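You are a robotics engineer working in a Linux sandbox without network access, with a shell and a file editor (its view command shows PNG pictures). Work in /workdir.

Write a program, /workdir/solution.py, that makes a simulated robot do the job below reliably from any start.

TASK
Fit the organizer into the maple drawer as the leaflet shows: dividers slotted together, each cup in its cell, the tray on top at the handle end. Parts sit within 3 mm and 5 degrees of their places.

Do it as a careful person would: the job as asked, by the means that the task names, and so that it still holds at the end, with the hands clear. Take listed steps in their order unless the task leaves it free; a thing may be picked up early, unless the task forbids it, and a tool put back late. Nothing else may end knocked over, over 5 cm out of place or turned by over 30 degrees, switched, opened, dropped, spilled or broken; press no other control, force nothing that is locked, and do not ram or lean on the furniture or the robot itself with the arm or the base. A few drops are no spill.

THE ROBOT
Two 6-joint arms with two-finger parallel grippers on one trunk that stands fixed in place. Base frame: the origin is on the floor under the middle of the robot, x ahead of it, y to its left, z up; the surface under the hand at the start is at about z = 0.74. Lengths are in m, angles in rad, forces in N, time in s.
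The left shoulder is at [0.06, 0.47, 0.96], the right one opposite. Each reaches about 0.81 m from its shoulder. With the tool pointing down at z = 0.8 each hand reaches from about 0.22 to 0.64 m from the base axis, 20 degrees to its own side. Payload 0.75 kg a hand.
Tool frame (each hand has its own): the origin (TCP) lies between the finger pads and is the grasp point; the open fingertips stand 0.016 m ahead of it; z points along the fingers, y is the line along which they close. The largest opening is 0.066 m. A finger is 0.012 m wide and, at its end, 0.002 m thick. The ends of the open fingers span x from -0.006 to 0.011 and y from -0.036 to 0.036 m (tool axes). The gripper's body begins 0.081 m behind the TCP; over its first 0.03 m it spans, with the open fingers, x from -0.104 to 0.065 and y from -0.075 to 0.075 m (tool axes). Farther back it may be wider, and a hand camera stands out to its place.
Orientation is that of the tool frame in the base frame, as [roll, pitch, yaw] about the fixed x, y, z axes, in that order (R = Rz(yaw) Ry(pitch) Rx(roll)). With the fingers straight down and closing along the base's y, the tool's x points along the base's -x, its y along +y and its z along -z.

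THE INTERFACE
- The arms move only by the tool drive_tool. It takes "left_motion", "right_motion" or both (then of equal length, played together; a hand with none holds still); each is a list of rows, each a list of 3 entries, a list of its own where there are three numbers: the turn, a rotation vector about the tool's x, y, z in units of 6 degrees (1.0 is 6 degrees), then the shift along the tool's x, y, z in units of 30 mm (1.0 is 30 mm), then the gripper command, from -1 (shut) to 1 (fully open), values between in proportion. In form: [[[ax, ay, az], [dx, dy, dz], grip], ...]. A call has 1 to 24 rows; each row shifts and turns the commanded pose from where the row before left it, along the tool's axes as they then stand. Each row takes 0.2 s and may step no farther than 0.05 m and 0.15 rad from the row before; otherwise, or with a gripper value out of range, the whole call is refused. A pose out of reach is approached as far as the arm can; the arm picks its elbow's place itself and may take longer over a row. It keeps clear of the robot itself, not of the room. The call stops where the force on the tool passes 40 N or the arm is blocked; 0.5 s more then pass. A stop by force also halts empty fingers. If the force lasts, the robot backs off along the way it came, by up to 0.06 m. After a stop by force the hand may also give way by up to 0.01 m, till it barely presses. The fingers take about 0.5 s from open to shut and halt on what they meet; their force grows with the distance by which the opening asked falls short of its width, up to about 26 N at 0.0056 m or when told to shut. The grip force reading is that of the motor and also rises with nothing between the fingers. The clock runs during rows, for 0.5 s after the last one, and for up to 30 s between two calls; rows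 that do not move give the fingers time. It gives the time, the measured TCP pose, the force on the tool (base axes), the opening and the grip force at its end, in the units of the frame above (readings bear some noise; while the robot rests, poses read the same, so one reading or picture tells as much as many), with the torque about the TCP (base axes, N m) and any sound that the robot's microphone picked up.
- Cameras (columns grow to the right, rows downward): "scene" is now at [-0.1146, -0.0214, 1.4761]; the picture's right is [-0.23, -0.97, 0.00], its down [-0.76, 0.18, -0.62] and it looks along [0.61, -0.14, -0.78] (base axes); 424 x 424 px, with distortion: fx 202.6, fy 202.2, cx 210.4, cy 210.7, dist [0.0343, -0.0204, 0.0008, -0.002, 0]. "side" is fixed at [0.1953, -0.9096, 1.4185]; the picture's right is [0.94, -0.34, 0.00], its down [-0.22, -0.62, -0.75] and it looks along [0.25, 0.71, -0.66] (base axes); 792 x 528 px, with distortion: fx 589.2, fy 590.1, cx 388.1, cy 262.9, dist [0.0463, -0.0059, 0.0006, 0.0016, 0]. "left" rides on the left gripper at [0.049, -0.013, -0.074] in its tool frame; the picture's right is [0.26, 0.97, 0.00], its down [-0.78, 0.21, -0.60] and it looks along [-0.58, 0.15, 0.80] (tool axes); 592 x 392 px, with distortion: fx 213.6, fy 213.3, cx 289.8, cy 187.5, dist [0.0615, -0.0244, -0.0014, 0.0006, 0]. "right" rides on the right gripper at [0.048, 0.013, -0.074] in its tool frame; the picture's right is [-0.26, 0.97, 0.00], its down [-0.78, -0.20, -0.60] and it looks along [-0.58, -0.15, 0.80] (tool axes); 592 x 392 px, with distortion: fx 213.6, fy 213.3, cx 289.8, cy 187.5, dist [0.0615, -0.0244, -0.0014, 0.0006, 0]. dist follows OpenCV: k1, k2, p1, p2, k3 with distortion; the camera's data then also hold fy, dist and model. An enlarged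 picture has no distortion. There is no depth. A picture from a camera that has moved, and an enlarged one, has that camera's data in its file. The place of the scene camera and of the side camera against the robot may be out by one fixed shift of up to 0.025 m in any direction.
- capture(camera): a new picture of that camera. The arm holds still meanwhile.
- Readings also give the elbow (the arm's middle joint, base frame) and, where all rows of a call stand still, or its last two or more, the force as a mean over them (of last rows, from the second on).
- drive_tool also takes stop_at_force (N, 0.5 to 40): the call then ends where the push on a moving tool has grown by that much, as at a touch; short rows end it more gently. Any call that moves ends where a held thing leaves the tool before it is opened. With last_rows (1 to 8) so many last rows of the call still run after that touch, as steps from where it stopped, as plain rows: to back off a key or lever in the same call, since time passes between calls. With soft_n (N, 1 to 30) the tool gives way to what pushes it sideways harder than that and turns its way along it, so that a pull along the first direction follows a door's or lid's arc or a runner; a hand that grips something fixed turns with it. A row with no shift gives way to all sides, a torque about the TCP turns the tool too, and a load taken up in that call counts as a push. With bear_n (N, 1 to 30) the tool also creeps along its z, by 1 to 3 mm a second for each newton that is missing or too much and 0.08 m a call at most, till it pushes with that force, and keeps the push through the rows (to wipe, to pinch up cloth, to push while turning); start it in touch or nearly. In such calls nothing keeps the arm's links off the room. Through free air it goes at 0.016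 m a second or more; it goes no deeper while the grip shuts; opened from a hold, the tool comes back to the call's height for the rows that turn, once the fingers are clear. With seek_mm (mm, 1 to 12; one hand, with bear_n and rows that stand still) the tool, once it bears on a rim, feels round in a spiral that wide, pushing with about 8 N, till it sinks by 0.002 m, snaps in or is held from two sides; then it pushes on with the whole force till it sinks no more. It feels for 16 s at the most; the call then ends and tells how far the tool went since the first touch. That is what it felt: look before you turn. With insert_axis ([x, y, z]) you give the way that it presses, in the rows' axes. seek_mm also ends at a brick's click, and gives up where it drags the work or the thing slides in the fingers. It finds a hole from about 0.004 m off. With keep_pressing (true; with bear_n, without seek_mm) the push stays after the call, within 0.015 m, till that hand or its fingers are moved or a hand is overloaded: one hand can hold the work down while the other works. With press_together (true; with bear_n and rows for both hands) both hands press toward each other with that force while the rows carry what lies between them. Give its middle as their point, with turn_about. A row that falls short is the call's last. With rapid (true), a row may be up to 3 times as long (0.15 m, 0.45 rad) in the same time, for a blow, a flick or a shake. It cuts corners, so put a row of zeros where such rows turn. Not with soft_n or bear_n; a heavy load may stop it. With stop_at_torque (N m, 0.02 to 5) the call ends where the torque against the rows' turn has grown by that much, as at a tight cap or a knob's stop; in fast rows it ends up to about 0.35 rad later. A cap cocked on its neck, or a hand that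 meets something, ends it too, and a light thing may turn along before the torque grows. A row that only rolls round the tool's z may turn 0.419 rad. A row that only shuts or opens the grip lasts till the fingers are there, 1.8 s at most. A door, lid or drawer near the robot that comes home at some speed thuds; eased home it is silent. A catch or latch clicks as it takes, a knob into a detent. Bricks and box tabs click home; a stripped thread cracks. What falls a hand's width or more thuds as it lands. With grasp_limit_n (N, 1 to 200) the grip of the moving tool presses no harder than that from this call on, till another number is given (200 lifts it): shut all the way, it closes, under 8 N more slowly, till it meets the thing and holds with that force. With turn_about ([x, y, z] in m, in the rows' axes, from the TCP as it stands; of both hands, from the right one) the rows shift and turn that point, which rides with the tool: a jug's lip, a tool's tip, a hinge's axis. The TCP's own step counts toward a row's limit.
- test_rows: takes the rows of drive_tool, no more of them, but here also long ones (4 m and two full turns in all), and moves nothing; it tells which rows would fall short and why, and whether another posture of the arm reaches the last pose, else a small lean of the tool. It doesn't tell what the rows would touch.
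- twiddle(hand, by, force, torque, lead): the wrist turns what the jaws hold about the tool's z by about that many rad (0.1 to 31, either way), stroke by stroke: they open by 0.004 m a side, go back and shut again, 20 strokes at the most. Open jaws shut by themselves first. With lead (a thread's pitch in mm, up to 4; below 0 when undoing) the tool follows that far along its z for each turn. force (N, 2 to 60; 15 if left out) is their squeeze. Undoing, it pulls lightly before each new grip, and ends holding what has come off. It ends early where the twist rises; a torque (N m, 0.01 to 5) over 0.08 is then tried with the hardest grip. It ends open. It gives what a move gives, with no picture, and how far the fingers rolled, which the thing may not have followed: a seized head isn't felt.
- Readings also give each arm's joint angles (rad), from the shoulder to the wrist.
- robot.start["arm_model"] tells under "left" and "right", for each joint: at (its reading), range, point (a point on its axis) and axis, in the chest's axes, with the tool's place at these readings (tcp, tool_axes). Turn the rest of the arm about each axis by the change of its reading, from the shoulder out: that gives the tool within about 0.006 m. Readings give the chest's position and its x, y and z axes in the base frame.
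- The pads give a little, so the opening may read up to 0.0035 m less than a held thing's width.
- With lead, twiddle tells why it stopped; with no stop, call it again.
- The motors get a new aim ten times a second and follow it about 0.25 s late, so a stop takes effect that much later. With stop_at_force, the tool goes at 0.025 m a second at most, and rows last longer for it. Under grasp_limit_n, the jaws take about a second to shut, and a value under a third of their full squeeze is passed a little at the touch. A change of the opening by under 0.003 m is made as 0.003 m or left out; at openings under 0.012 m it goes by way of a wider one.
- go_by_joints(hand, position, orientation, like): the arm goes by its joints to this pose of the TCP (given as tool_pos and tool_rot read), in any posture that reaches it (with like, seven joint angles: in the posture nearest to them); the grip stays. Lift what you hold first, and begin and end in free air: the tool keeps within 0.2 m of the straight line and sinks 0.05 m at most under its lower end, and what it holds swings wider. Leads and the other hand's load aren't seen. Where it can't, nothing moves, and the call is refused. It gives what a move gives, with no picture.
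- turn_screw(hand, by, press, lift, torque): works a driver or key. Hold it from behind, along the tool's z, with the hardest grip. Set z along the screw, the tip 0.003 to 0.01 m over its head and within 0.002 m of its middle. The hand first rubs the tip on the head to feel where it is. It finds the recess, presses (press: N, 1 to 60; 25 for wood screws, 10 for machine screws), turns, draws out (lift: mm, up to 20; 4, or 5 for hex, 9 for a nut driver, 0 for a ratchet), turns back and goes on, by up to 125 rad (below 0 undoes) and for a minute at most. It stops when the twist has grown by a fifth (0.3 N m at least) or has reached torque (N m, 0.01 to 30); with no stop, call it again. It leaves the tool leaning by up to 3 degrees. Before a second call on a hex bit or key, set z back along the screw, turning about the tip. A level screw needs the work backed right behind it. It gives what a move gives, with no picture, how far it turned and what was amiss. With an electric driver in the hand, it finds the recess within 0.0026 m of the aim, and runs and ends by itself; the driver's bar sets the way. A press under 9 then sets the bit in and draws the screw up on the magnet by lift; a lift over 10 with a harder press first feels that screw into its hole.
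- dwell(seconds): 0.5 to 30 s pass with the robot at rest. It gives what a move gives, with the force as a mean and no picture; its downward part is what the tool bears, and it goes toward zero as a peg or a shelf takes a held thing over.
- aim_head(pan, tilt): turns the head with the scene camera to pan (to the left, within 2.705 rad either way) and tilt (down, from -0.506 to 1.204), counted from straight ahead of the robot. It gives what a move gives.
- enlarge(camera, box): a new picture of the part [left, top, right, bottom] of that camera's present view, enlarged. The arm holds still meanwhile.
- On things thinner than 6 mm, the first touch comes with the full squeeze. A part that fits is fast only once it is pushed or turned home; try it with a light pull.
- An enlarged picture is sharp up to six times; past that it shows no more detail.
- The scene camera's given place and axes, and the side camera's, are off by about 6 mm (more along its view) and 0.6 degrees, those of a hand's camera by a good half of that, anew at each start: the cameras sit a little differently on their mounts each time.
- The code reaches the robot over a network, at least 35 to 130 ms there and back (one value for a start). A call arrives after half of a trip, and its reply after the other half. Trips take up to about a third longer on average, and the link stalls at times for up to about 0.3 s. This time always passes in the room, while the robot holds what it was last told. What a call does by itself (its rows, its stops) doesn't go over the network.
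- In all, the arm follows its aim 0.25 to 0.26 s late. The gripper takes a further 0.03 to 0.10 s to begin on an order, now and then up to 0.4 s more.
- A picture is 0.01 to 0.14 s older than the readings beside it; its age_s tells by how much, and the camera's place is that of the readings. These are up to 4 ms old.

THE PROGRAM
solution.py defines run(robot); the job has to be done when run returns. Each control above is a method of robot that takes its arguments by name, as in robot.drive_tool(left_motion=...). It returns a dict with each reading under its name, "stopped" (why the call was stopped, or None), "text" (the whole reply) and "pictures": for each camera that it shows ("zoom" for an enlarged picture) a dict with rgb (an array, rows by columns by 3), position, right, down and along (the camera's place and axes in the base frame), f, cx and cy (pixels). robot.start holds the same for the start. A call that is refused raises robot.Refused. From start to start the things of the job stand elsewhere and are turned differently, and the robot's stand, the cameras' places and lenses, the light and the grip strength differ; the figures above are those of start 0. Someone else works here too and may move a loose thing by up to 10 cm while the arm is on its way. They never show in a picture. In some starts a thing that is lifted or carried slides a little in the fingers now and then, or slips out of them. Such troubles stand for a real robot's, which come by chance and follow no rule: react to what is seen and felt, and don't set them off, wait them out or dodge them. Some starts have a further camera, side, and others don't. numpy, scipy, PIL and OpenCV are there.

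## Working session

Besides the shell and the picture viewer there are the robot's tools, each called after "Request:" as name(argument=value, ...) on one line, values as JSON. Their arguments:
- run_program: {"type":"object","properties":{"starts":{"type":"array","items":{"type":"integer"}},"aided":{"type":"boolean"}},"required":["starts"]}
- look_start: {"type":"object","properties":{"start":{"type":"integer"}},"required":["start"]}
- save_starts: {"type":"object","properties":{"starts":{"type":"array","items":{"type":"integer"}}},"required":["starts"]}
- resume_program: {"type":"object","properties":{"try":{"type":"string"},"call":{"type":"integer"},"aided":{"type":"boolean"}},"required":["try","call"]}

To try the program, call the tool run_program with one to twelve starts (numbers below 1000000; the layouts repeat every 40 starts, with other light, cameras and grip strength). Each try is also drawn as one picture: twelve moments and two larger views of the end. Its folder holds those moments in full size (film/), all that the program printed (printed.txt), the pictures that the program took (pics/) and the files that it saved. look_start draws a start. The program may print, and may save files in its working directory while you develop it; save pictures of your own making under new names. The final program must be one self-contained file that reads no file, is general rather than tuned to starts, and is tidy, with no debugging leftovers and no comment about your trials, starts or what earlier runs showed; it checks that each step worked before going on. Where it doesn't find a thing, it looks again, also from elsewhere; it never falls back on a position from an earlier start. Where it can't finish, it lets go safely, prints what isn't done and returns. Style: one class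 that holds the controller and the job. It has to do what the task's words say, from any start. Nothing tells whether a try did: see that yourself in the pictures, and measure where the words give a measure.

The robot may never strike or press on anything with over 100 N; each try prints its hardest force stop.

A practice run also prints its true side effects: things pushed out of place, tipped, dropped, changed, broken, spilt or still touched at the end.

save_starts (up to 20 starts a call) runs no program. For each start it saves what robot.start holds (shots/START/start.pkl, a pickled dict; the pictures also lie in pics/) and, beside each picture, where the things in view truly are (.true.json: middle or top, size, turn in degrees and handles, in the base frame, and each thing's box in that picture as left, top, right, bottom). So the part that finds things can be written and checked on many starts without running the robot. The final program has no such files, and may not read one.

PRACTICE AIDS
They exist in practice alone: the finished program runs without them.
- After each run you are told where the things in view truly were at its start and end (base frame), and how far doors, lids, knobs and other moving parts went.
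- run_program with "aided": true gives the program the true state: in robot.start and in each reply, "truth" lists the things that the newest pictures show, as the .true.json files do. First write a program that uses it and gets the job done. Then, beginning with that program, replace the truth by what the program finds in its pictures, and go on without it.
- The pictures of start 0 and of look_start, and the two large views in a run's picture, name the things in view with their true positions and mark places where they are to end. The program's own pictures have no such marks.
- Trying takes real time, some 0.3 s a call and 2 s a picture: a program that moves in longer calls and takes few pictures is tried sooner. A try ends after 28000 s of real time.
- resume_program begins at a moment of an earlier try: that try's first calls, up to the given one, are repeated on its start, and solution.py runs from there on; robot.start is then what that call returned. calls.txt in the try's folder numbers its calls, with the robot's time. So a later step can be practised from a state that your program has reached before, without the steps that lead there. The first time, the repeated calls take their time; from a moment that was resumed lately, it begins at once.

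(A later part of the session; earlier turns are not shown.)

```bash
cd /workdir; cat src/e_job.py | head -520
```

```text
    # ------------------------------------------------------------ finding the things

    def rest(self, name, pose, way):
        """The lowest pose, on a line up from this one, at which a part is in nothing else."""
        poses = np.array([frame(rise * way / way[2]) @ pose for rise in np.arange(0, 0.11, 0.002)])
        return poses[np.argmin(self.overlap(name, poses) > MM)]

    def sightings(self, name, view):
        """Bunches of poses at which a lost thing may be, the likeliest first; each with whether it has fallen,
        and the share of its edges that ends the search."""
        kind, last = self.kind[name], self.pose(name)
        group = [(shape, inv(last) @ pose) for shape, pose in self.bodies([name, *self.riders(name)])]
        handled = name in PLAN and not np.allclose(last, frame(TABLE_MIDDLE))
        if handled and np.linalg.norm(self.miss(name)[:2]) < 0.05:
            yield [self.nearest_place(name)], False, SURE
        for turn in (0, 0.26, -0.26) if kind in DIVIDERS else ():
            below = [levelled(last) @ flat(0, aside * MM, TABLE_Z - last[2, 3], turn) for aside in (0, -15, 15, -30, 30)]
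            yield [self.rest(name, pose @ attitude, UP) for attitude in attitudes(kind, True) for pose in below], True, CONFIRMED
        for fallen in (False, True) if handled or name in PLAN and self.attempt else (False,):
            above = overhead(view, self.bodies(self.known()), SHAPES[kind].material[0], fallen)
            area, found = STANDS.get(kind, WORK_AREA), []
            if handled:
                reach = 0.085 * (2 if kind in DIVIDERS else self.attempt + 1)
                area = (last[:2, 3:] + [-reach, reach]).clip(area[:, :1], area[:, 1:])
            for attitude in attitudes(kind, fallen):
                turns = np.arange(0, 360 / (1 if fallen else SYMMETRY[kind]), 10 if kind in CUPS else 3) * DEG
                placed = [(shape, attitude @ pose) for shape, pose in group]
                found += [(score, pose @ attitude) for score, pose in scan(above, placed, area, turns)]
            for poses in spots(found):
                poses = [self.rest(name, pose, view.pose[:3, 3] - pose[:3, 3]) if fallen else pose for pose in poses]
                yield poses, fallen, FOUND if name in STANDS else SURE

    def locate(self, name, view):
        """Searches a view for a lost thing, and takes the likeliest places under a closer look with every camera."""
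        names, best = [name, *self.riders(name)], (FOUND, None)
        for poses, fallen, enough in self.sightings(name, view):
            self.attend(poses[0][:3, 3])
            before, middle = self.estimate(), frame(SHAPES[self.kind[name]].corners.mean(0))
            doubt = spread([25, 25, 0.3], [0.05, 0.05, 3]) if name in STANDS else spread(8, 9) if fallen else spread(5, 6)
            guesses = [partial(self.set, name, None, pose, doubt, pose @ middle) for pose in poses]
            points = np.vstack([apply(pose @ inv(self.pose(name)), self.corners(*names)) for pose in poses])
            share = self.weigh(self.close_ups(points), names, guesses, 30 if fallen else 14)[name]
            if share > enough:
                self.lost.remove(name)
                return
            best = max(best, (share, self.pose(name)), key=lambda entry: entry[0])
            self.restore(before)
        if best[1] is not None:
            self.set(name, None, best[1], spread(3, 3))
            self.lost.remove(name)

    def survey(self, *wanted):
        """Looks for the lost things; for the wanted ones also with the hands' cameras."""
        for camera in self.eyes:
            if self.lost & set(wanted):
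                self.attend(np.mean([self.pose(name)[:3, 3] for name in self.lost & set(wanted)], 0))
                view = self.view(camera, self.panorama() if camera == "scene" else self.shoot(camera))
                for name in self.kind:
                    if name in self.lost and (name in wanted or camera == "scene" and len(self.eyes) > 1):
                        self.locate(name, view)
        if self.lost & set(wanted):
            raise RuntimeError("no sight of the " + " or the ".join(self.lost & set(wanted)))

    def calibrate(self, hand):
        """Looks at the drawer from several postures, which shows the errors of the joints and of the camera."""
        side, centre = 1 if hand == "left" else -1, self.pose("drawer")[:3, 3]
        stay = partial(self.loosen, "drawer", np.zeros(6))
        self.attend(centre)
        shares = [self.weigh({hand: self.shoot(hand)}, ["drawer"], [stay])["drawer"]]
        for x, y, z, roll in ((0.34, 0.28, 1.04, 1.7), (0.50, 0.22, 1.04, 0.0), (0.45, 0.04, 1.0, 0.9), (0.32, 0.05, 1.0, -2.0)):
            posture = self.joints(hand, pointing((x, side * y - 0.06, z), centre))
            posture[5] = -side * roll
            if np.isfinite(strain(self.chain[hand], posture)):
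                self.travel(hand, posture)
                shares.append(self.weigh({hand: self.shoot(hand)}, ["drawer"], [stay])["drawer"])
        self.retire(hand)
        if sorted(shares)[1] < FOUND:
            self.forget("drawer")
            raise RuntimeError("the hand's camera doesn't see the drawer where it should")
        self.eyes.append(hand)

    def prepare(self):
        """Finds the drawer, and sets the cameras right by it."""
        if self.eyes == ["scene"]:
            self.robot.aim_head(pan=-0.12 + 0.2 * np.sin(2 * self.attempt), tilt=0.85)
            self.set("scene camera", None, camera_pose(self.shoot("scene")), spread(15, 0.5))
        self.survey("drawer")
        if self.eyes == ["scene"]:
            behind = self.corners("drawer")
            self.keep_out[2:] = [block((behind[:, 0].max() + 0.07, 2), behind[:, 1].mean() + np.array([-0.3, 0.3]), (0, 1.02))]
        for hand in HANDS:
            if hand not in self.eyes:
                self.calibrate(hand)

    # ------------------------------------------------------------ planning

    def rate(self, name, hand, pose, grasps, spare=0.0, height=CARRY):
        """What each grasp would cost this hand with the part at this pose, and on the way straight up to a height."""
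        tools = pose @ grasps.pose
        stops = np.array([tools, tools @ BACK_OFF, lifted(tools, TABLE_Z + height - pose[2, 3])])
        cost = strain(self.chain[hand], self.joints(hand, stops)).mean(0)
        for opening in set(grasps.opening):
            chosen = np.isfinite(cost) & (grasps.opening == opening)
            points, room = gripper_points(hand, opening)
            gap = (distance(apply(tools[chosen], points), self.obstacles(name), 0.014) - room).min(1) + spare
            cost[chosen] += np.where(gap > 0, (np.maximum(6 * MM - gap, 0) / (4 * MM)) ** 2, np.inf)
        return cost

    def puts(self, name, hand, grasps, spare=0.0):
        """For each grasp, the cost of the best way to put the part in, and the pose at which it is let go."""
        kind, place = PLAN[name]
        places, costs = [], []
        # Where the hand can't go all the way, the part is let slide down the rest.
        for short, extra in ((0, 0), (0.022, 8))[:1 if kind == "tray" else 2]:
            if np.min(costs, initial=np.inf) > extra - 4:
                for pose in alike(kind, lifted(place, short)):
                    places.append(pose)
                    costs.append(self.rate(name, hand, self.pose("drawer") @ pose, grasps, spare) + extra)
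        return np.min(costs, 0) + grasps.cost, np.array(places)[np.argmin(costs, 0)]

    def meeting(self, name, holds):
        """The easiest pose in the air at which both hands can hold the part ({hand: tool in the part's frame})."""
        left, right = (apply(holds[hand] @ inv(self.chain[hand].tool), self.chain[hand].points[4]) for hand in HANDS)
        across = Rotation.align_vectors([[0, 1, 0]], [left - right])[0].as_matrix()
        turns = Rotation.from_euler("yxz", list(product(range(0, 360, 15), (-20, 0, 20), (-40, -20, 0, 20, 40))), degrees=True)
        poses = np.array([frame(-turn @ (left + right) / 2, turn) for turn in turns.as_matrix() @ across])
        places = np.array([frame(place) for place in product((0.3, 0.38), (-0.08, 0, 0.08), (1.05, 1.12, 1.19))])
        poses = (places[:, None] @ poses).reshape(-1, 4, 4)
        corners = apply(poses, SHAPES[self.kind[name]].corners)
        poses = poses[(corners[..., 2].min(1) > TABLE_Z + CARRY + 0.03) & (np.abs(corners[..., 0] - 0.4).max(1) < 0.18)]
        cost = 5 * (poses[:, 2, 3] - TABLE_Z - CARRY)
        for hand, hold in holds.items():
            cost += strain(self.chain[hand], self.joints(hand, np.array([poses @ hold, poses @ hold @ BACK_OFF]))).mean(0)
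            cost += 1 + (poses @ hold)[:, 2, 2]
        return (cost.min(), poses[cost.argmin()]) if len(cost) else (np.inf, None)

    def exchange(self, name, giver, firsts, first_costs, second_costs, best):
        """The cheapest hand-over from one of the giver's grasps to one of the other hand's, if it beats the best plan so far."""
        hand, seconds = PARTNER[giver], self.grasps[self.kind[name]]
        if first_costs.min() + second_costs.min() + HAND_OVER_COST >= best.cost:
            return best
        mine = cheapest(first_costs, 400, best.cost - HAND_OVER_COST - second_costs.min())
        count = 60 if len(mine) > 1 and self.kind[name] not in CUPS else 400
        theirs = cheapest(second_costs, count, best.cost - HAND_OVER_COST - first_costs.min())
        costs = crowding(hand, pick(seconds, theirs), pick(firsts, mine)) + second_costs[theirs, None] + first_costs[mine]
        pairs = [(row[j] + HAND_OVER_COST, mine[j], k) for k, row in zip(theirs, costs) for j in cheapest(row, 3)]
        for cost, j, k in sorted(pairs)[:12]:
            if cost < best.cost:
                more, pose = self.meeting(name, {giver: firsts.pose[j], hand: seconds.pose[k]})
                cost += 0.5 * more
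                if cost < best.cost:
                    best = Record(cost=cost, hand=giver, grasp=pick(firsts, j), second=pick(seconds, k), meeting=pose)
        return best

    def plan(self, name):
        """Chooses the hand and grasp that take a part to its place, with hand-overs on the way if that is better."""
        grasps, holder = self.grasps[self.kind[name]], self.parent[name]
        if holder in HANDS:
            starts = {holder: (self.holding(holder), np.zeros(1))}
        else:
            # Each new attempt favours other grasps.
            whim = np.random.default_rng(self.attempt).exponential(2 * self.attempt, len(grasps.cost))
            for height in (CARRY, 0.04):
                starts = {hand: (grasps, self.rate(name, hand, self.pose(name), grasps, height=height) + whim) for hand in HANDS}
                if any(np.isfinite(picks.min()) for _, picks in starts.values()):
                    break
        best, puts = Record(cost=np.inf), cache(lambda hand: self.puts(name, hand, grasps))

        def onward(hand, hand_overs):
            """The cost from each grasp of this hand to the end, with so many hand-overs still to come."""
            if not hand_overs:
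                return puts(hand)[0]
            later = onward(PARTNER[hand], hand_overs - 1)
            few = cheapest(later, 12)
            costs = crowding(PARTNER[hand], pick(grasps, few), grasps) + later[few, None]
            return costs.min(0, initial=np.inf) + grasps.cost + 3 * HAND_OVER_COST

        for hand, (own, picks) in starts.items():
            costs, places = self.puts(name, hand, own, 2 * MM) if hand == holder else puts(hand)
            costs = costs + SETBACK_COST * self.setbacks * (hand == holder)
            k = np.argmin(picks + costs)
            if picks[k] + costs[k] < best.cost:
                best = Record(cost=picks[k] + costs[k], hand=hand, grasp=pick(own, k), place=places[k], meeting=None)
            k = np.argmin(picks + own.cost)
            if holder is None and self.kind[name] in CUPS and picks[k] + own.cost[k] + costs.min() + RELAY_COST < best.cost:
                best = Record(cost=picks[k] + own.cost[k] + costs.min() + RELAY_COST, hand=hand, grasp=pick(own, k), relay=True)
        for more, (giver, (own, picks)) in product(range(3), starts.items()):
            picks = picks + 0.5 * own.cost + 2 * (giver == holder)
            if picks.min() + HAND_OVER_COST * (1 + 3 * more) < best.cost:
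                best = self.exchange(name, giver, own, picks, onward(PARTNER[giver], more), best)
        if not np.isfinite(best.cost):
            if holder in HANDS:
                self.set_down(name)
            elif self.kind[name] in DIVIDERS and abs(self.pose(name)[2, 2]) < 0.95:
                with suppress(RuntimeError):
                    self.shove(name)
            elif self.kind[name] not in DIVIDERS and all(np.isinf(picks.min()) for _, picks in starts.values()):
                self.rake(name)
            if self.parent[name] is None:
                self.forget(name)
            raise RuntimeError("no way to carry it")
        return best

    # ------------------------------------------------------------ handling

    def holding(self, hand):
        """The grasp that a hand has, as it truly turned out."""
        hold = inv(self.local[self.riders(hand)[0]])
        return Record(pose=hold[None], opening=np.array([self.grip[hand].opening]), cost=np.zeros(1))

    def slip(self, name, doubt, slide=0.0, swing=0.0):
        """Supposes that a part has slid along its length and swung between the fingers, give or take `doubt` (mm)."""
        pads = self.pose(self.parent[name]) @ frame(FINGERTIP / 2)
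        pose = pads @ frame(axes=rot([0, swing, 0])) @ inv(pads) @ self.pose(name) @ frame(np.eye(3)[int(name == "tray")] * slide)
        self.local[name] = inv(self.pose(self.parent[name])) @ pose
        self.loosen(name, spread([doubt, 0.15, doubt], [0.3, 1.2 * doubt, 0.2]), pads)

    def confirm(self, name):
        """Makes sure that a part is still where it is taken to be, or else follows it. Gives how far it has moved."""
        parent, before = self.parent[name], self.pose(name)
        if parent in HANDS:
            self.watch(name)
        else:
            names = [parent, *self.riders(parent)] if parent else [name]
            moves = spread([15, 15, 4], [3, 3, 7]) if names[0] in PLAN else spread([15, 15, 0], [0, 0, 7])
            axes = frame(self.pose(names[0])[:3, 3])
            shares = self.look(names, [partial(self.loosen, names[0], share * moves, axes) for share in (0.02, 1)])
            self.require(shares, {name: FAINT, names[0]: FAINT if self.kind[names[0]] in DIVIDERS else CONFIRMED})
        return offset(before, self.pose(name))

    def require(self, shares, least):
        """Gives up a thing of which the pictures show too little."""
        for name in sorted(least, key=least.get, reverse=True):
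            if shares[name] < least[name]:
                self.forget(name)
                raise RuntimeError(f"the {name} isn't where it was")
< truncated lines 238-269 >
...art lies in the hand."""
        names, before = [name, *others], self.estimate()
        guesses = [partial(self.slip, name, doubt) for doubt in (1.5, 10)]
        shares = self.look(names, guesses)
        if min(shares.values()) < CONFIRMED:
            faint = self.estimate() if shares[name] > FAINT else before
            self.restore(before)
            if self.search_hand(name) > max(CONFIRMED, shares[name] + 0.15):
                shares = self.look(names, guesses)
            else:
                self.restore(faint)
        self.require(shares, dict.fromkeys(others, CONFIRMED))
        if shares[name] < FAINT:
            raise RuntimeError("it isn't seen in the hand")

    def search_hand(self, name):
        """Looks for a part all round the fingers that hold it. Gives the share of its edges that is seen."""
        fingers = self.pose(self.parent[name])[:3, 3]
        radius = np.linalg.norm(self.corners(name) - fingers, axis=1).max()
        pictures = self.close_ups(fingers + radius * np.vstack([np.eye(3), -np.eye(3)]))
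        slips = product((0, -0.03, 0.03), sorted(np.linspace(-2.1, 2.1, 15), key=abs))
        return self.weigh(pictures, [name], [partial(self.slip, name, 8, *slip) for slip in slips])[name]

    def display(self, hand):
        """Holds a part up where it touches nothing however it hangs, and turns a new side to the cameras at each attempt."""
        spot = np.array([0.42, 0.14 if hand == "left" else -0.26, 1.06])
        posture = self.joints(hand, pointing(spot, TABLE_MIDDLE))
        posture[5] = 1.5 * np.sin(2 * self.attempt)
        self.attend(spot - 0.15 * UP, [PARTNER[hand]])
        self.lift(hand, 2 * CARRY)
        self.travel(hand, posture)

    def foot(self, name):
        """The height in the drawer of the highest corner of a part's underside."""
        return apply(inv(self.pose("drawer")), self.corners(name)[::2])[:, 2].max()

    def tool(self, name, place, height, twist=np.zeros(6)):
        """The tool's pose that has a held part over its place at this height, nudged by a twist in the drawer's axes."""
        return self.pose("drawer") @ nudge(lifted(place, height - place[2, 3]), twist) @ inv(self.local[name])

    def guided(self, name, place, height, aside=0.0):
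        """As `tool`, but a part that reaches from wall to wall is left where the walls keep it along its length."""
        length = place[:3, int(name == "tray")] * (self.kind[name] not in CUPS)
        along = np.clip((inv(self.pose("drawer")) @ self.pose(name) - place)[:3, 3] @ length, -2.5 * MM, 2.5 * MM)
        return self.tool(name, place, height, np.r_[along * length + aside * place[:3, 1], 0, 0, 0])

    def enter(self, name, place, height):
        """Takes a part that just fits between two walls past their tops: one end first, and that against its wall."""
        hand, ends = self.parent[name], SHAPES[self.kind[name]].corners.max()
        lead = np.array([-1.0, 0, 0] if self.kind[name] == "long" else [0, 1.0, 0])
        pitch = np.cross(UP, lead) * 0.008 / ends
        self.steer(hand, self.tool(name, place, 0.088, np.r_[-0.005 * lead, pitch]), self.corners(name), (2, 3), 3)
        self.move(hand, self.tool(name, place, 0.069, np.r_[-0.005 * lead, pitch]))
        for level, shift, tilt in ((0.069, 0.003, 1), (height, 0.003, 0), (height, 0, 0)):
            self.move(hand, self.tool(name, place, level, np.r_[shift * lead, tilt * pitch]), 0.04, free=False)

    def feel(self, name, place, top, bottom):
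        """Lowers a part while swaying it sideways, so that it finds the gap that it has missed."""
        hand, shares = self.parent[name], np.linspace(0, 1, 37)[1:]
        heights = np.interp(shares, [0, 0.1, 0.9, 1], [top, LINER_TOP + 2 * MM, LINER_TOP - 7 * MM, bottom])
        sways = np.interp(shares, [0, 0.2, 0.8, 1], [2, 3, 3, 1]) * MM * np.sin(8 * np.pi * shares)
        poses = np.array([self.guided(name, place, *row) for row in zip(heights, sways)])
        self.follow(hand, self.joints(hand, poses), free=False)

    def put(self, name, place):
        """Lowers a held part into its place. Where it catches on the walls or the liner, it is raised and aimed anew."""
        hand, cup = self.parent[name], self.kind[name] in CUPS
        heights = np.maximum((CARRY, LINER_TOP + 0.009, LINER_TOP - 0.012), place[2, 3])[:2 if name == "tray" else 3]
        self.attend(apply(self.pose("drawer"), place[:3, 3] + 0.06 * UP), [PARTNER[hand]])
        self.travel(hand, self.joints(hand, self.tool(name, place, CARRY)))
        self.watch(name, "drawer")
        stage, misses = 0, 0
        while stage < len(heights) - 1:
            if np.isinf(self.rate(name, hand, self.pose("drawer") @ place, self.holding(hand), 3 * MM, place[2, 3])[0]):
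                raise RuntimeError("as it now lies in the fingers, the hand can't take it all the way")
            if not stage and not cup:
                self.enter(name, place, heights[1])
            else:
                self.steer(hand, self.guided(name, place, heights[stage]), self.corners(name), (1.2 if cup else 0.9, 3), 6)
                if stage and misses:
                    self.feel(name, place, *heights[1:])
                else:
                    self.move(hand, self.guided(name, place, heights[stage + 1]), 0.04, free=not stage)
            self.watch(name, "drawer")
            if self.foot(name) < heights[stage + 1] + 0.009:
                stage += 1
                continue
            misses += 1
            if misses > 3:
                raise RuntimeError("it keeps catching")
            self.move(hand, self.tool(name, place, heights[stage]), free=False)
            self.watch(name, "drawer")
        with suppress(RuntimeError):
            (self.slide_down if self.kind[name] in DIVIDERS else self.centre)(name, place)
        if self.parent[name] == hand:
            self.let_go(name, "drawer")

    def slide_down(self, name, place):
        """Lowers a divider in its slots, step by step; where it binds, it goes no further."""
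        for height in place[2, 3] + np.array([20, 10, 0]) * MM:
            if height < self.foot(name) - 2 * MM:
                self.move(self.parent[name], self.guided(name, place, height), 0.03, free=False)
                self.watch(name, "drawer")
                if self.foot(name) > height + 5 * MM:
                    break

    def centre(self, name, place):
        """Brings a cup or the tray just over the middle of its place."""
        hand = self.parent[name]
        for height in place[2, 3] + np.array([8, 1.5, 0.8]) * MM:
            if self.foot(name) > height + 4 * MM:
                self.move(hand, self.guided(name, place, height), 0.03, free=False)
            self.watch(name, "drawer")
            if self.foot(name) > height + 8 * MM:
                break
            self.steer(hand, self.guided(name, place, height), self.corners(name), (0.9, 2), 8)

    def let_go(self, name, parent):
        hand = self.parent[name]
        self.set(name, parent, self.pose(name), spread(1.5, 1.5))
        self.jaws(hand, self.grip[hand].opening)
        self.retire(hand)

    def poke(self, name, spots, *pushes):
        """Sets the shut fingertips on a part, at one of these spots in its frame, and pushes them on from there."""
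        level = levelled(self.pose(name))
        touches = make_touches(apply(inv(level) @ self.pose(name), spots))
        ends = level, frame(pushes[-1].clip((-1, -1, 0))) @ level
        costs = {hand: sum(self.rate(name, hand, end, touches) for end in ends) / 2 + touches.cost for hand in HANDS}
        hand = min(HANDS, key=lambda hand: costs[hand].min())
        if not np.isfinite(costs[hand].min()):
            raise RuntimeError("no way to touch it")
        goal = level @ touches.pose[costs[hand].argmin()]
        self.jaws(hand, 0.0)
        self.travel(hand, self.joints(hand, lifted(goal, 0.06)))
        self.steer(hand, lifted(goal, 0.012), apply(self.pose(hand), FINGERTIP[None]), (1, 3))
        with suppress(RuntimeError):
            for push in pushes:
                self.move(hand, frame(push) @ goal, 0.02, free=False)
        self.move(hand, lifted(self.pose(hand), 0.06))
        self.retire(hand)

    def press(self, name):
        """Presses a divider that sticks in its slots down at its higher end."""
        end = np.sign(self.pose(name)[2, 0]) * SHAPES[self.kind[name]].corners.max()
        depth = self.foot(name) - PLAN[name][1][2, 3]
        self.poke(name, [(share * end, 0, 0.04) for share in (0.8, 0.6, 0.4)], -(depth + 0.012) * UP)

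    def shove(self, name):
        """Slides a fallen divider away from what it lies against, with the fingertips in one of its slots."""
        points = apply(self.pose(name), SHAPES[self.kind[name]].points[::8])
        ways = np.array(list(product((-0.035, 0.035), (-0.03, 0.03), [0]))) @ levelled(self.pose(name))[:3, :3].T
        room = distance(points + ways[:, None], self.bodies(self.known(name))).mean(1)
        slot = (CROSS_SLOTS[0], 0, 26) if self.kind[name] == "long" else (LONG_SLOTS[0], 0, 14)
        sink = (np.ptp(points[:, 2]) / 2 + 4 * MM) * UP
        self.poke(name, np.array([slot]) * MM, -4 * MM * UP, ways[np.argmax(room - 0.02 * ways[:, 0])] - sink)

    def rake(self, name):
        """Draws a part that no hand can take nearer, where there is room, with the fingertips on its top."""
        corners, points = self.corners(name), apply(self.pose(name), SHAPES[self.kind[name]].points[::8])
        top = np.r_[corners[:, :2].mean(0), corners[:, 2].max()]
        home = min(((chain.points[1] - top) * [1, 1, 0] for chain in self.chain.values()), key=np.linalg.norm)
        home /= np.linalg.norm(home)
        turns = np.linspace(-1.5, 1.5, 7)
        ways = 0.04 * rot(np.outer(turns, UP)) @ home
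        room = distance(points + 2 * ways[:, None], self.bodies(self.known(name))).min(1)
        spots, sink = apply(inv(self.pose(name)), top + np.outer((0, 8, 15, 21), home) * MM), -0.01 * UP
        for way in ways[cheapest(0.01 * np.abs(turns) - room, 3)]:
            with suppress(RuntimeError):
                self.poke(name, spots, sink, way + sink, 2 * way - sink)
                return

    def drag(self):
        """Draws the drawer a little nearer by the wall that faces the robot, if there is room for that."""
        self.attend(self.pose("drawer")[:3, 3])
        self.confirm("drawer")
        pose, grasps = self.pose("drawer"), self.grasps["drawer"]
        inside = "drawer", *self.riders("drawer")
        room = distance(apply(DRAG @ pose, SHAPES["drawer"].points[::8]) + 0.004 * UP, self.obstacles(*inside)).min()
        x, y, _ = ((pose @ grasps.pose)[:, :3, 3] - self.corners("drawer").mean(0)).T
        costs = {hand: self.rate("drawer", hand, pose, grasps) + (y / 0.03) ** 2 + 20 * x + grasps.cost for hand in HANDS}
        hand = min(HANDS, key=lambda hand: costs[hand].min())
        if room > 5 * MM and np.isfinite(costs[hand].min()):
            self.grasp("drawer", hand, pick(grasps, costs[hand].argmin()))
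            with suppress(RuntimeError):
                self.move(hand, DRAG @ self.pose(hand), 0.03, free=False)
            self.dragged = True
            self.forget("drawer")
            self.jaws(hand, self.grip[hand].opening)
            self.move(hand, self.pose(hand) @ BACK_OFF)
            self.survey("drawer")

    def set_down(self, name):
        """Stands a held part on the nearest free spot of the table or, if the hand can't, leaves it there as it is held."""
        hand, shape = self.parent[name], SHAPES[self.kind[name]]
        self.lift(hand)
        held = frame(axes=self.pose(name)[:3, :3])
        for attitude in (np.eye(4), lifted(held, -apply(held, shape.corners)[:, 2].min())):
            grid = product((0.38, 0.46, 0.54), np.arange(-0.6, 0.5, 0.05), np.arange(8) * np.pi / 4)
            places = [flat(x, y, TABLE_Z + 3 * MM, yaw) @ attitude for x, y, yaw in grid]
            for place in sorted(places, key=lambda place: np.linalg.norm(offset(self.pose(name), place) / spread(100, 60))):
                free = distance(apply(place, shape.points[::8]) + 0.03 * UP, self.obstacles(name)).min() > 0.02
                if free and self.rate(name, hand, place, self.holding(hand))[0] < 6:
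                    self.travel(hand, self.joints(hand, lifted(place, CARRY) @ inv(self.local[name])))
                    self.move(hand, place @ inv(self.local[name]), 0.05, free=False)
                    self.let_go(name, None)
                    return

    # ------------------------------------------------------------ the job

    def nearest_place(self, name):
        """Of the poses in which a part looks right, the one that it is nearest to."""
        places = self.pose("drawer") @ alike(*PLAN[name])
        return min(places, key=lambda place: np.linalg.norm(offset(place, self.pose(name))[3:]))

    def miss(self, name):
        return offset(self.nearest_place(name), self.pose(name))

    def over_place(self, name):
        """Whether a part is in the drawer and true to its place, height apart. A divider's slots see to the last millimetres."""
        miss = self.miss(name)
        return (self.parent[name] == "drawer" and abs(miss[5]) < 4 * DEG
                and np.linalg.norm(miss[:2]) < (7 if self.kind[name] in DIVIDERS else 2.4) * MM)

    def seated(self, name):
        return self.over_place(name) and self.miss(name)[2] < 2 * MM and self.foot(name) < PLAN[name][1][2, 3] + 5 * MM

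    def stuck(self, name):
        """Whether a divider is in its slots, but not down."""
        return self.kind[name] in DIVIDERS and self.over_place(name) and self.foot(name) < LINER_TOP - 3 * MM

    def inspect(self, *names):
        """Measures with every camera how parts sit in the drawer."""
        self.attend(self.corners(*names).mean(0))
        pictures = self.close_ups(self.corners("drawer"))
        for name in names:
            place = self.nearest_place(name)
            play, stuck = spread([2.5, 2.5, 0.6], [0.3, 0.3, 2.5]), spread([4, 4, 12], 5)
            if self.kind[name] in DIVIDERS:
                play, stuck = spread([0.4, 0.4, 1.5], [1, 0.5, 0.15]), spread([1, 0.5, 12], [1.5, 4, 0.2])
            guesses = [partial(self.set, name, "drawer", place, play), partial(self.loosen, name, play),
                       partial(self.set, name, "drawer", lifted(place, 0.015), stuck)]
            self.require(self.weigh(pictures, [name, "drawer"], guesses), {"drawer": CONFIRMED, name: CONFIRMED})
            if self.kind[name] in DIVIDERS and self.seated(name):
                self.set(name, "drawer", place, play / 2)

    def take(self, name):
        """Picks a part up. Where it or its place is at the end of the reach, that is first brought nearer."""
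        grasps = self.grasps[self.kind[name]]
        if not self.dragged and all(self.puts(name, hand, grasps)[0].min() > 4 for hand in HANDS):
            self.drag()
        self.attend(self.pose(name)[:3, 3])
```

```bash
cd /workdir; sed -n 520,600p src/e_job.py; echo -------; sed -n 236,272p src/e_job.py
```

```text
        self.attend(self.pose(name)[:3, 3])
        self.confirm(name)
        if distance(self.corners(name), self.keep_out[2:]).min() < 0.01:
            # The part stands in the room that is kept for the leaflet, which must then be behind it.
            self.keep_out[2][0].low[0, 0] = self.corners(name)[:, 0].max() + 0.01
        plan = self.plan(name)
        self.grasp(name, plan.hand, plan.grasp)
        if hasattr(plan, "relay"):
            self.set_down(name)

    def install(self, name):
        """Takes a part from wherever it is to its place."""
        self.survey("drawer", name, self.parent[name])
        if self.parent[name] is None and np.linalg.norm(self.miss(name)[:2]) < 0.01:
            self.set(name, "drawer", self.pose(name), spread(1, 1))
        elif self.stuck(name) and self.attempt % 3:
            self.press(name)
        else:
            if self.parent[name] in HANDS:
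                self.setbacks += 1
                self.display(self.parent[name])
            for _ in range(2):
                if self.parent[name] not in HANDS:
                    self.take(name)
            for _ in range(4 * (self.parent[name] in HANDS)):
                self.lift(self.parent[name])
                self.watch(name)
                plan = self.plan(name)
                if plan.meeting is None:
                    self.put(name, plan.place)
                    break
                self.hand_over(name, plan)
        if self.parent[name] == "drawer":
            self.inspect(name)

    def unlocked(self):
        """The parts that can still move; a cross divider that is down locks the long ones under it."""
        return [name for name in PLAN if self.kind[name] != "long" or not self.seated("first cross divider")]

    def undone(self):
        return [name for name in self.unlocked() if not self.seated(name)]

    def work(self):
        tries, checked = Counter(), False
        while not checked:
            name = "drawer" if len(self.eyes) < 3 else next(iter(self.undone()), "last look")
            self.attempt = tries[name]
            tries[name] += 1
            if self.attempt == TRIES:
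                break
            try:
                if name == "drawer":
                    self.prepare()
                elif name in PLAN:
                    self.install(name)
                else:
                    self.survey("drawer")
                    self.inspect(*self.unlocked())
                    checked = not self.undone()
            except (RuntimeError, self.robot.Refused) as trouble:
                print(f"{name}: {trouble}")
                for hand in HANDS:
                    with suppress(RuntimeError):
                        if not self.riders(hand):
                            self.retire(hand)
        for hand in HANDS:
            with suppress(RuntimeError):
                for name in self.riders(hand):
                    self.set_down(name)
                self.retire(hand)
        print("Not done: " + ", ".join(self.undone()) if self.undone() else "Every part is in its place.")


def run(robot):
    Fitter(robot).work()
-------
                self.forget(name)
                raise RuntimeError(f"the {name} isn't where it was")

    def grasp(self, name, hand, grasp):
        """Closes a hand on a part, wherever that is."""
        self.jaws(hand, grasp.opening)
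        self.travel(hand, self.joints(hand, self.pose(name) @ grasp.pose @ BACK_OFF))
        for back, tolerance in ((0.03, (2, 4)), (0.0, (1.3, 2.5)), (0.0, (2, 4))):
            if np.linalg.norm(self.confirm(name) / spread(12, 10)) > 1:
                raise RuntimeError("it has moved")
            goal = self.pose(name) @ grasp.pose @ frame((0, 0, -back))
            self.steer(hand, goal, apply(self.pose(hand), FINGERTIP[None]), tolerance, 3)
        self.jaws(hand, 0.0)
        if self.width[hand] < EMPTY or abs(self.width[hand] - grasp.width) > 4 * MM:
            self.jaws(hand, grasp.opening)
            if self.parent[name] is None:
                self.forget(name)
            raise RuntimeError("the fingers didn't close on it")
        # The fingers bring the part to their middle and square it up.
        seen = offset(np.eye(4), inv(self.pose(hand)) @ self.pose(name) @ grasp.pose) * [1, 0, 1, 0, 1, 0]
        pose = self.pose(hand) @ nudge(np.eye(4), seen) @ inv(grasp.pose)
        self.set(name, hand, pose, spread([1, 0.5, 1], [1.8, 1.5, 1]), self.pose(hand) @ frame(FINGERTIP))
        self.grip[hand], self.setbacks = grasp, 0

    def hand_over(self, name, plan):
        giver = plan.hand
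        self.travel(giver, self.joints(giver, plan.meeting @ inv(self.local[name])))
        self.watch(name)
        self.grasp(name, PARTNER[giver], plan.second)
        self.jaws(giver, self.grip[giver].opening)
        self.retire(giver)

    def watch(self, name, *others):
        """Measures how a part lies in the hand."""
        names, before = [name, *others], self.estimate()
        guesses = [partial(self.slip, name, doubt) for doubt in (1.5, 10)]
        shares = self.look(names, guesses)
```

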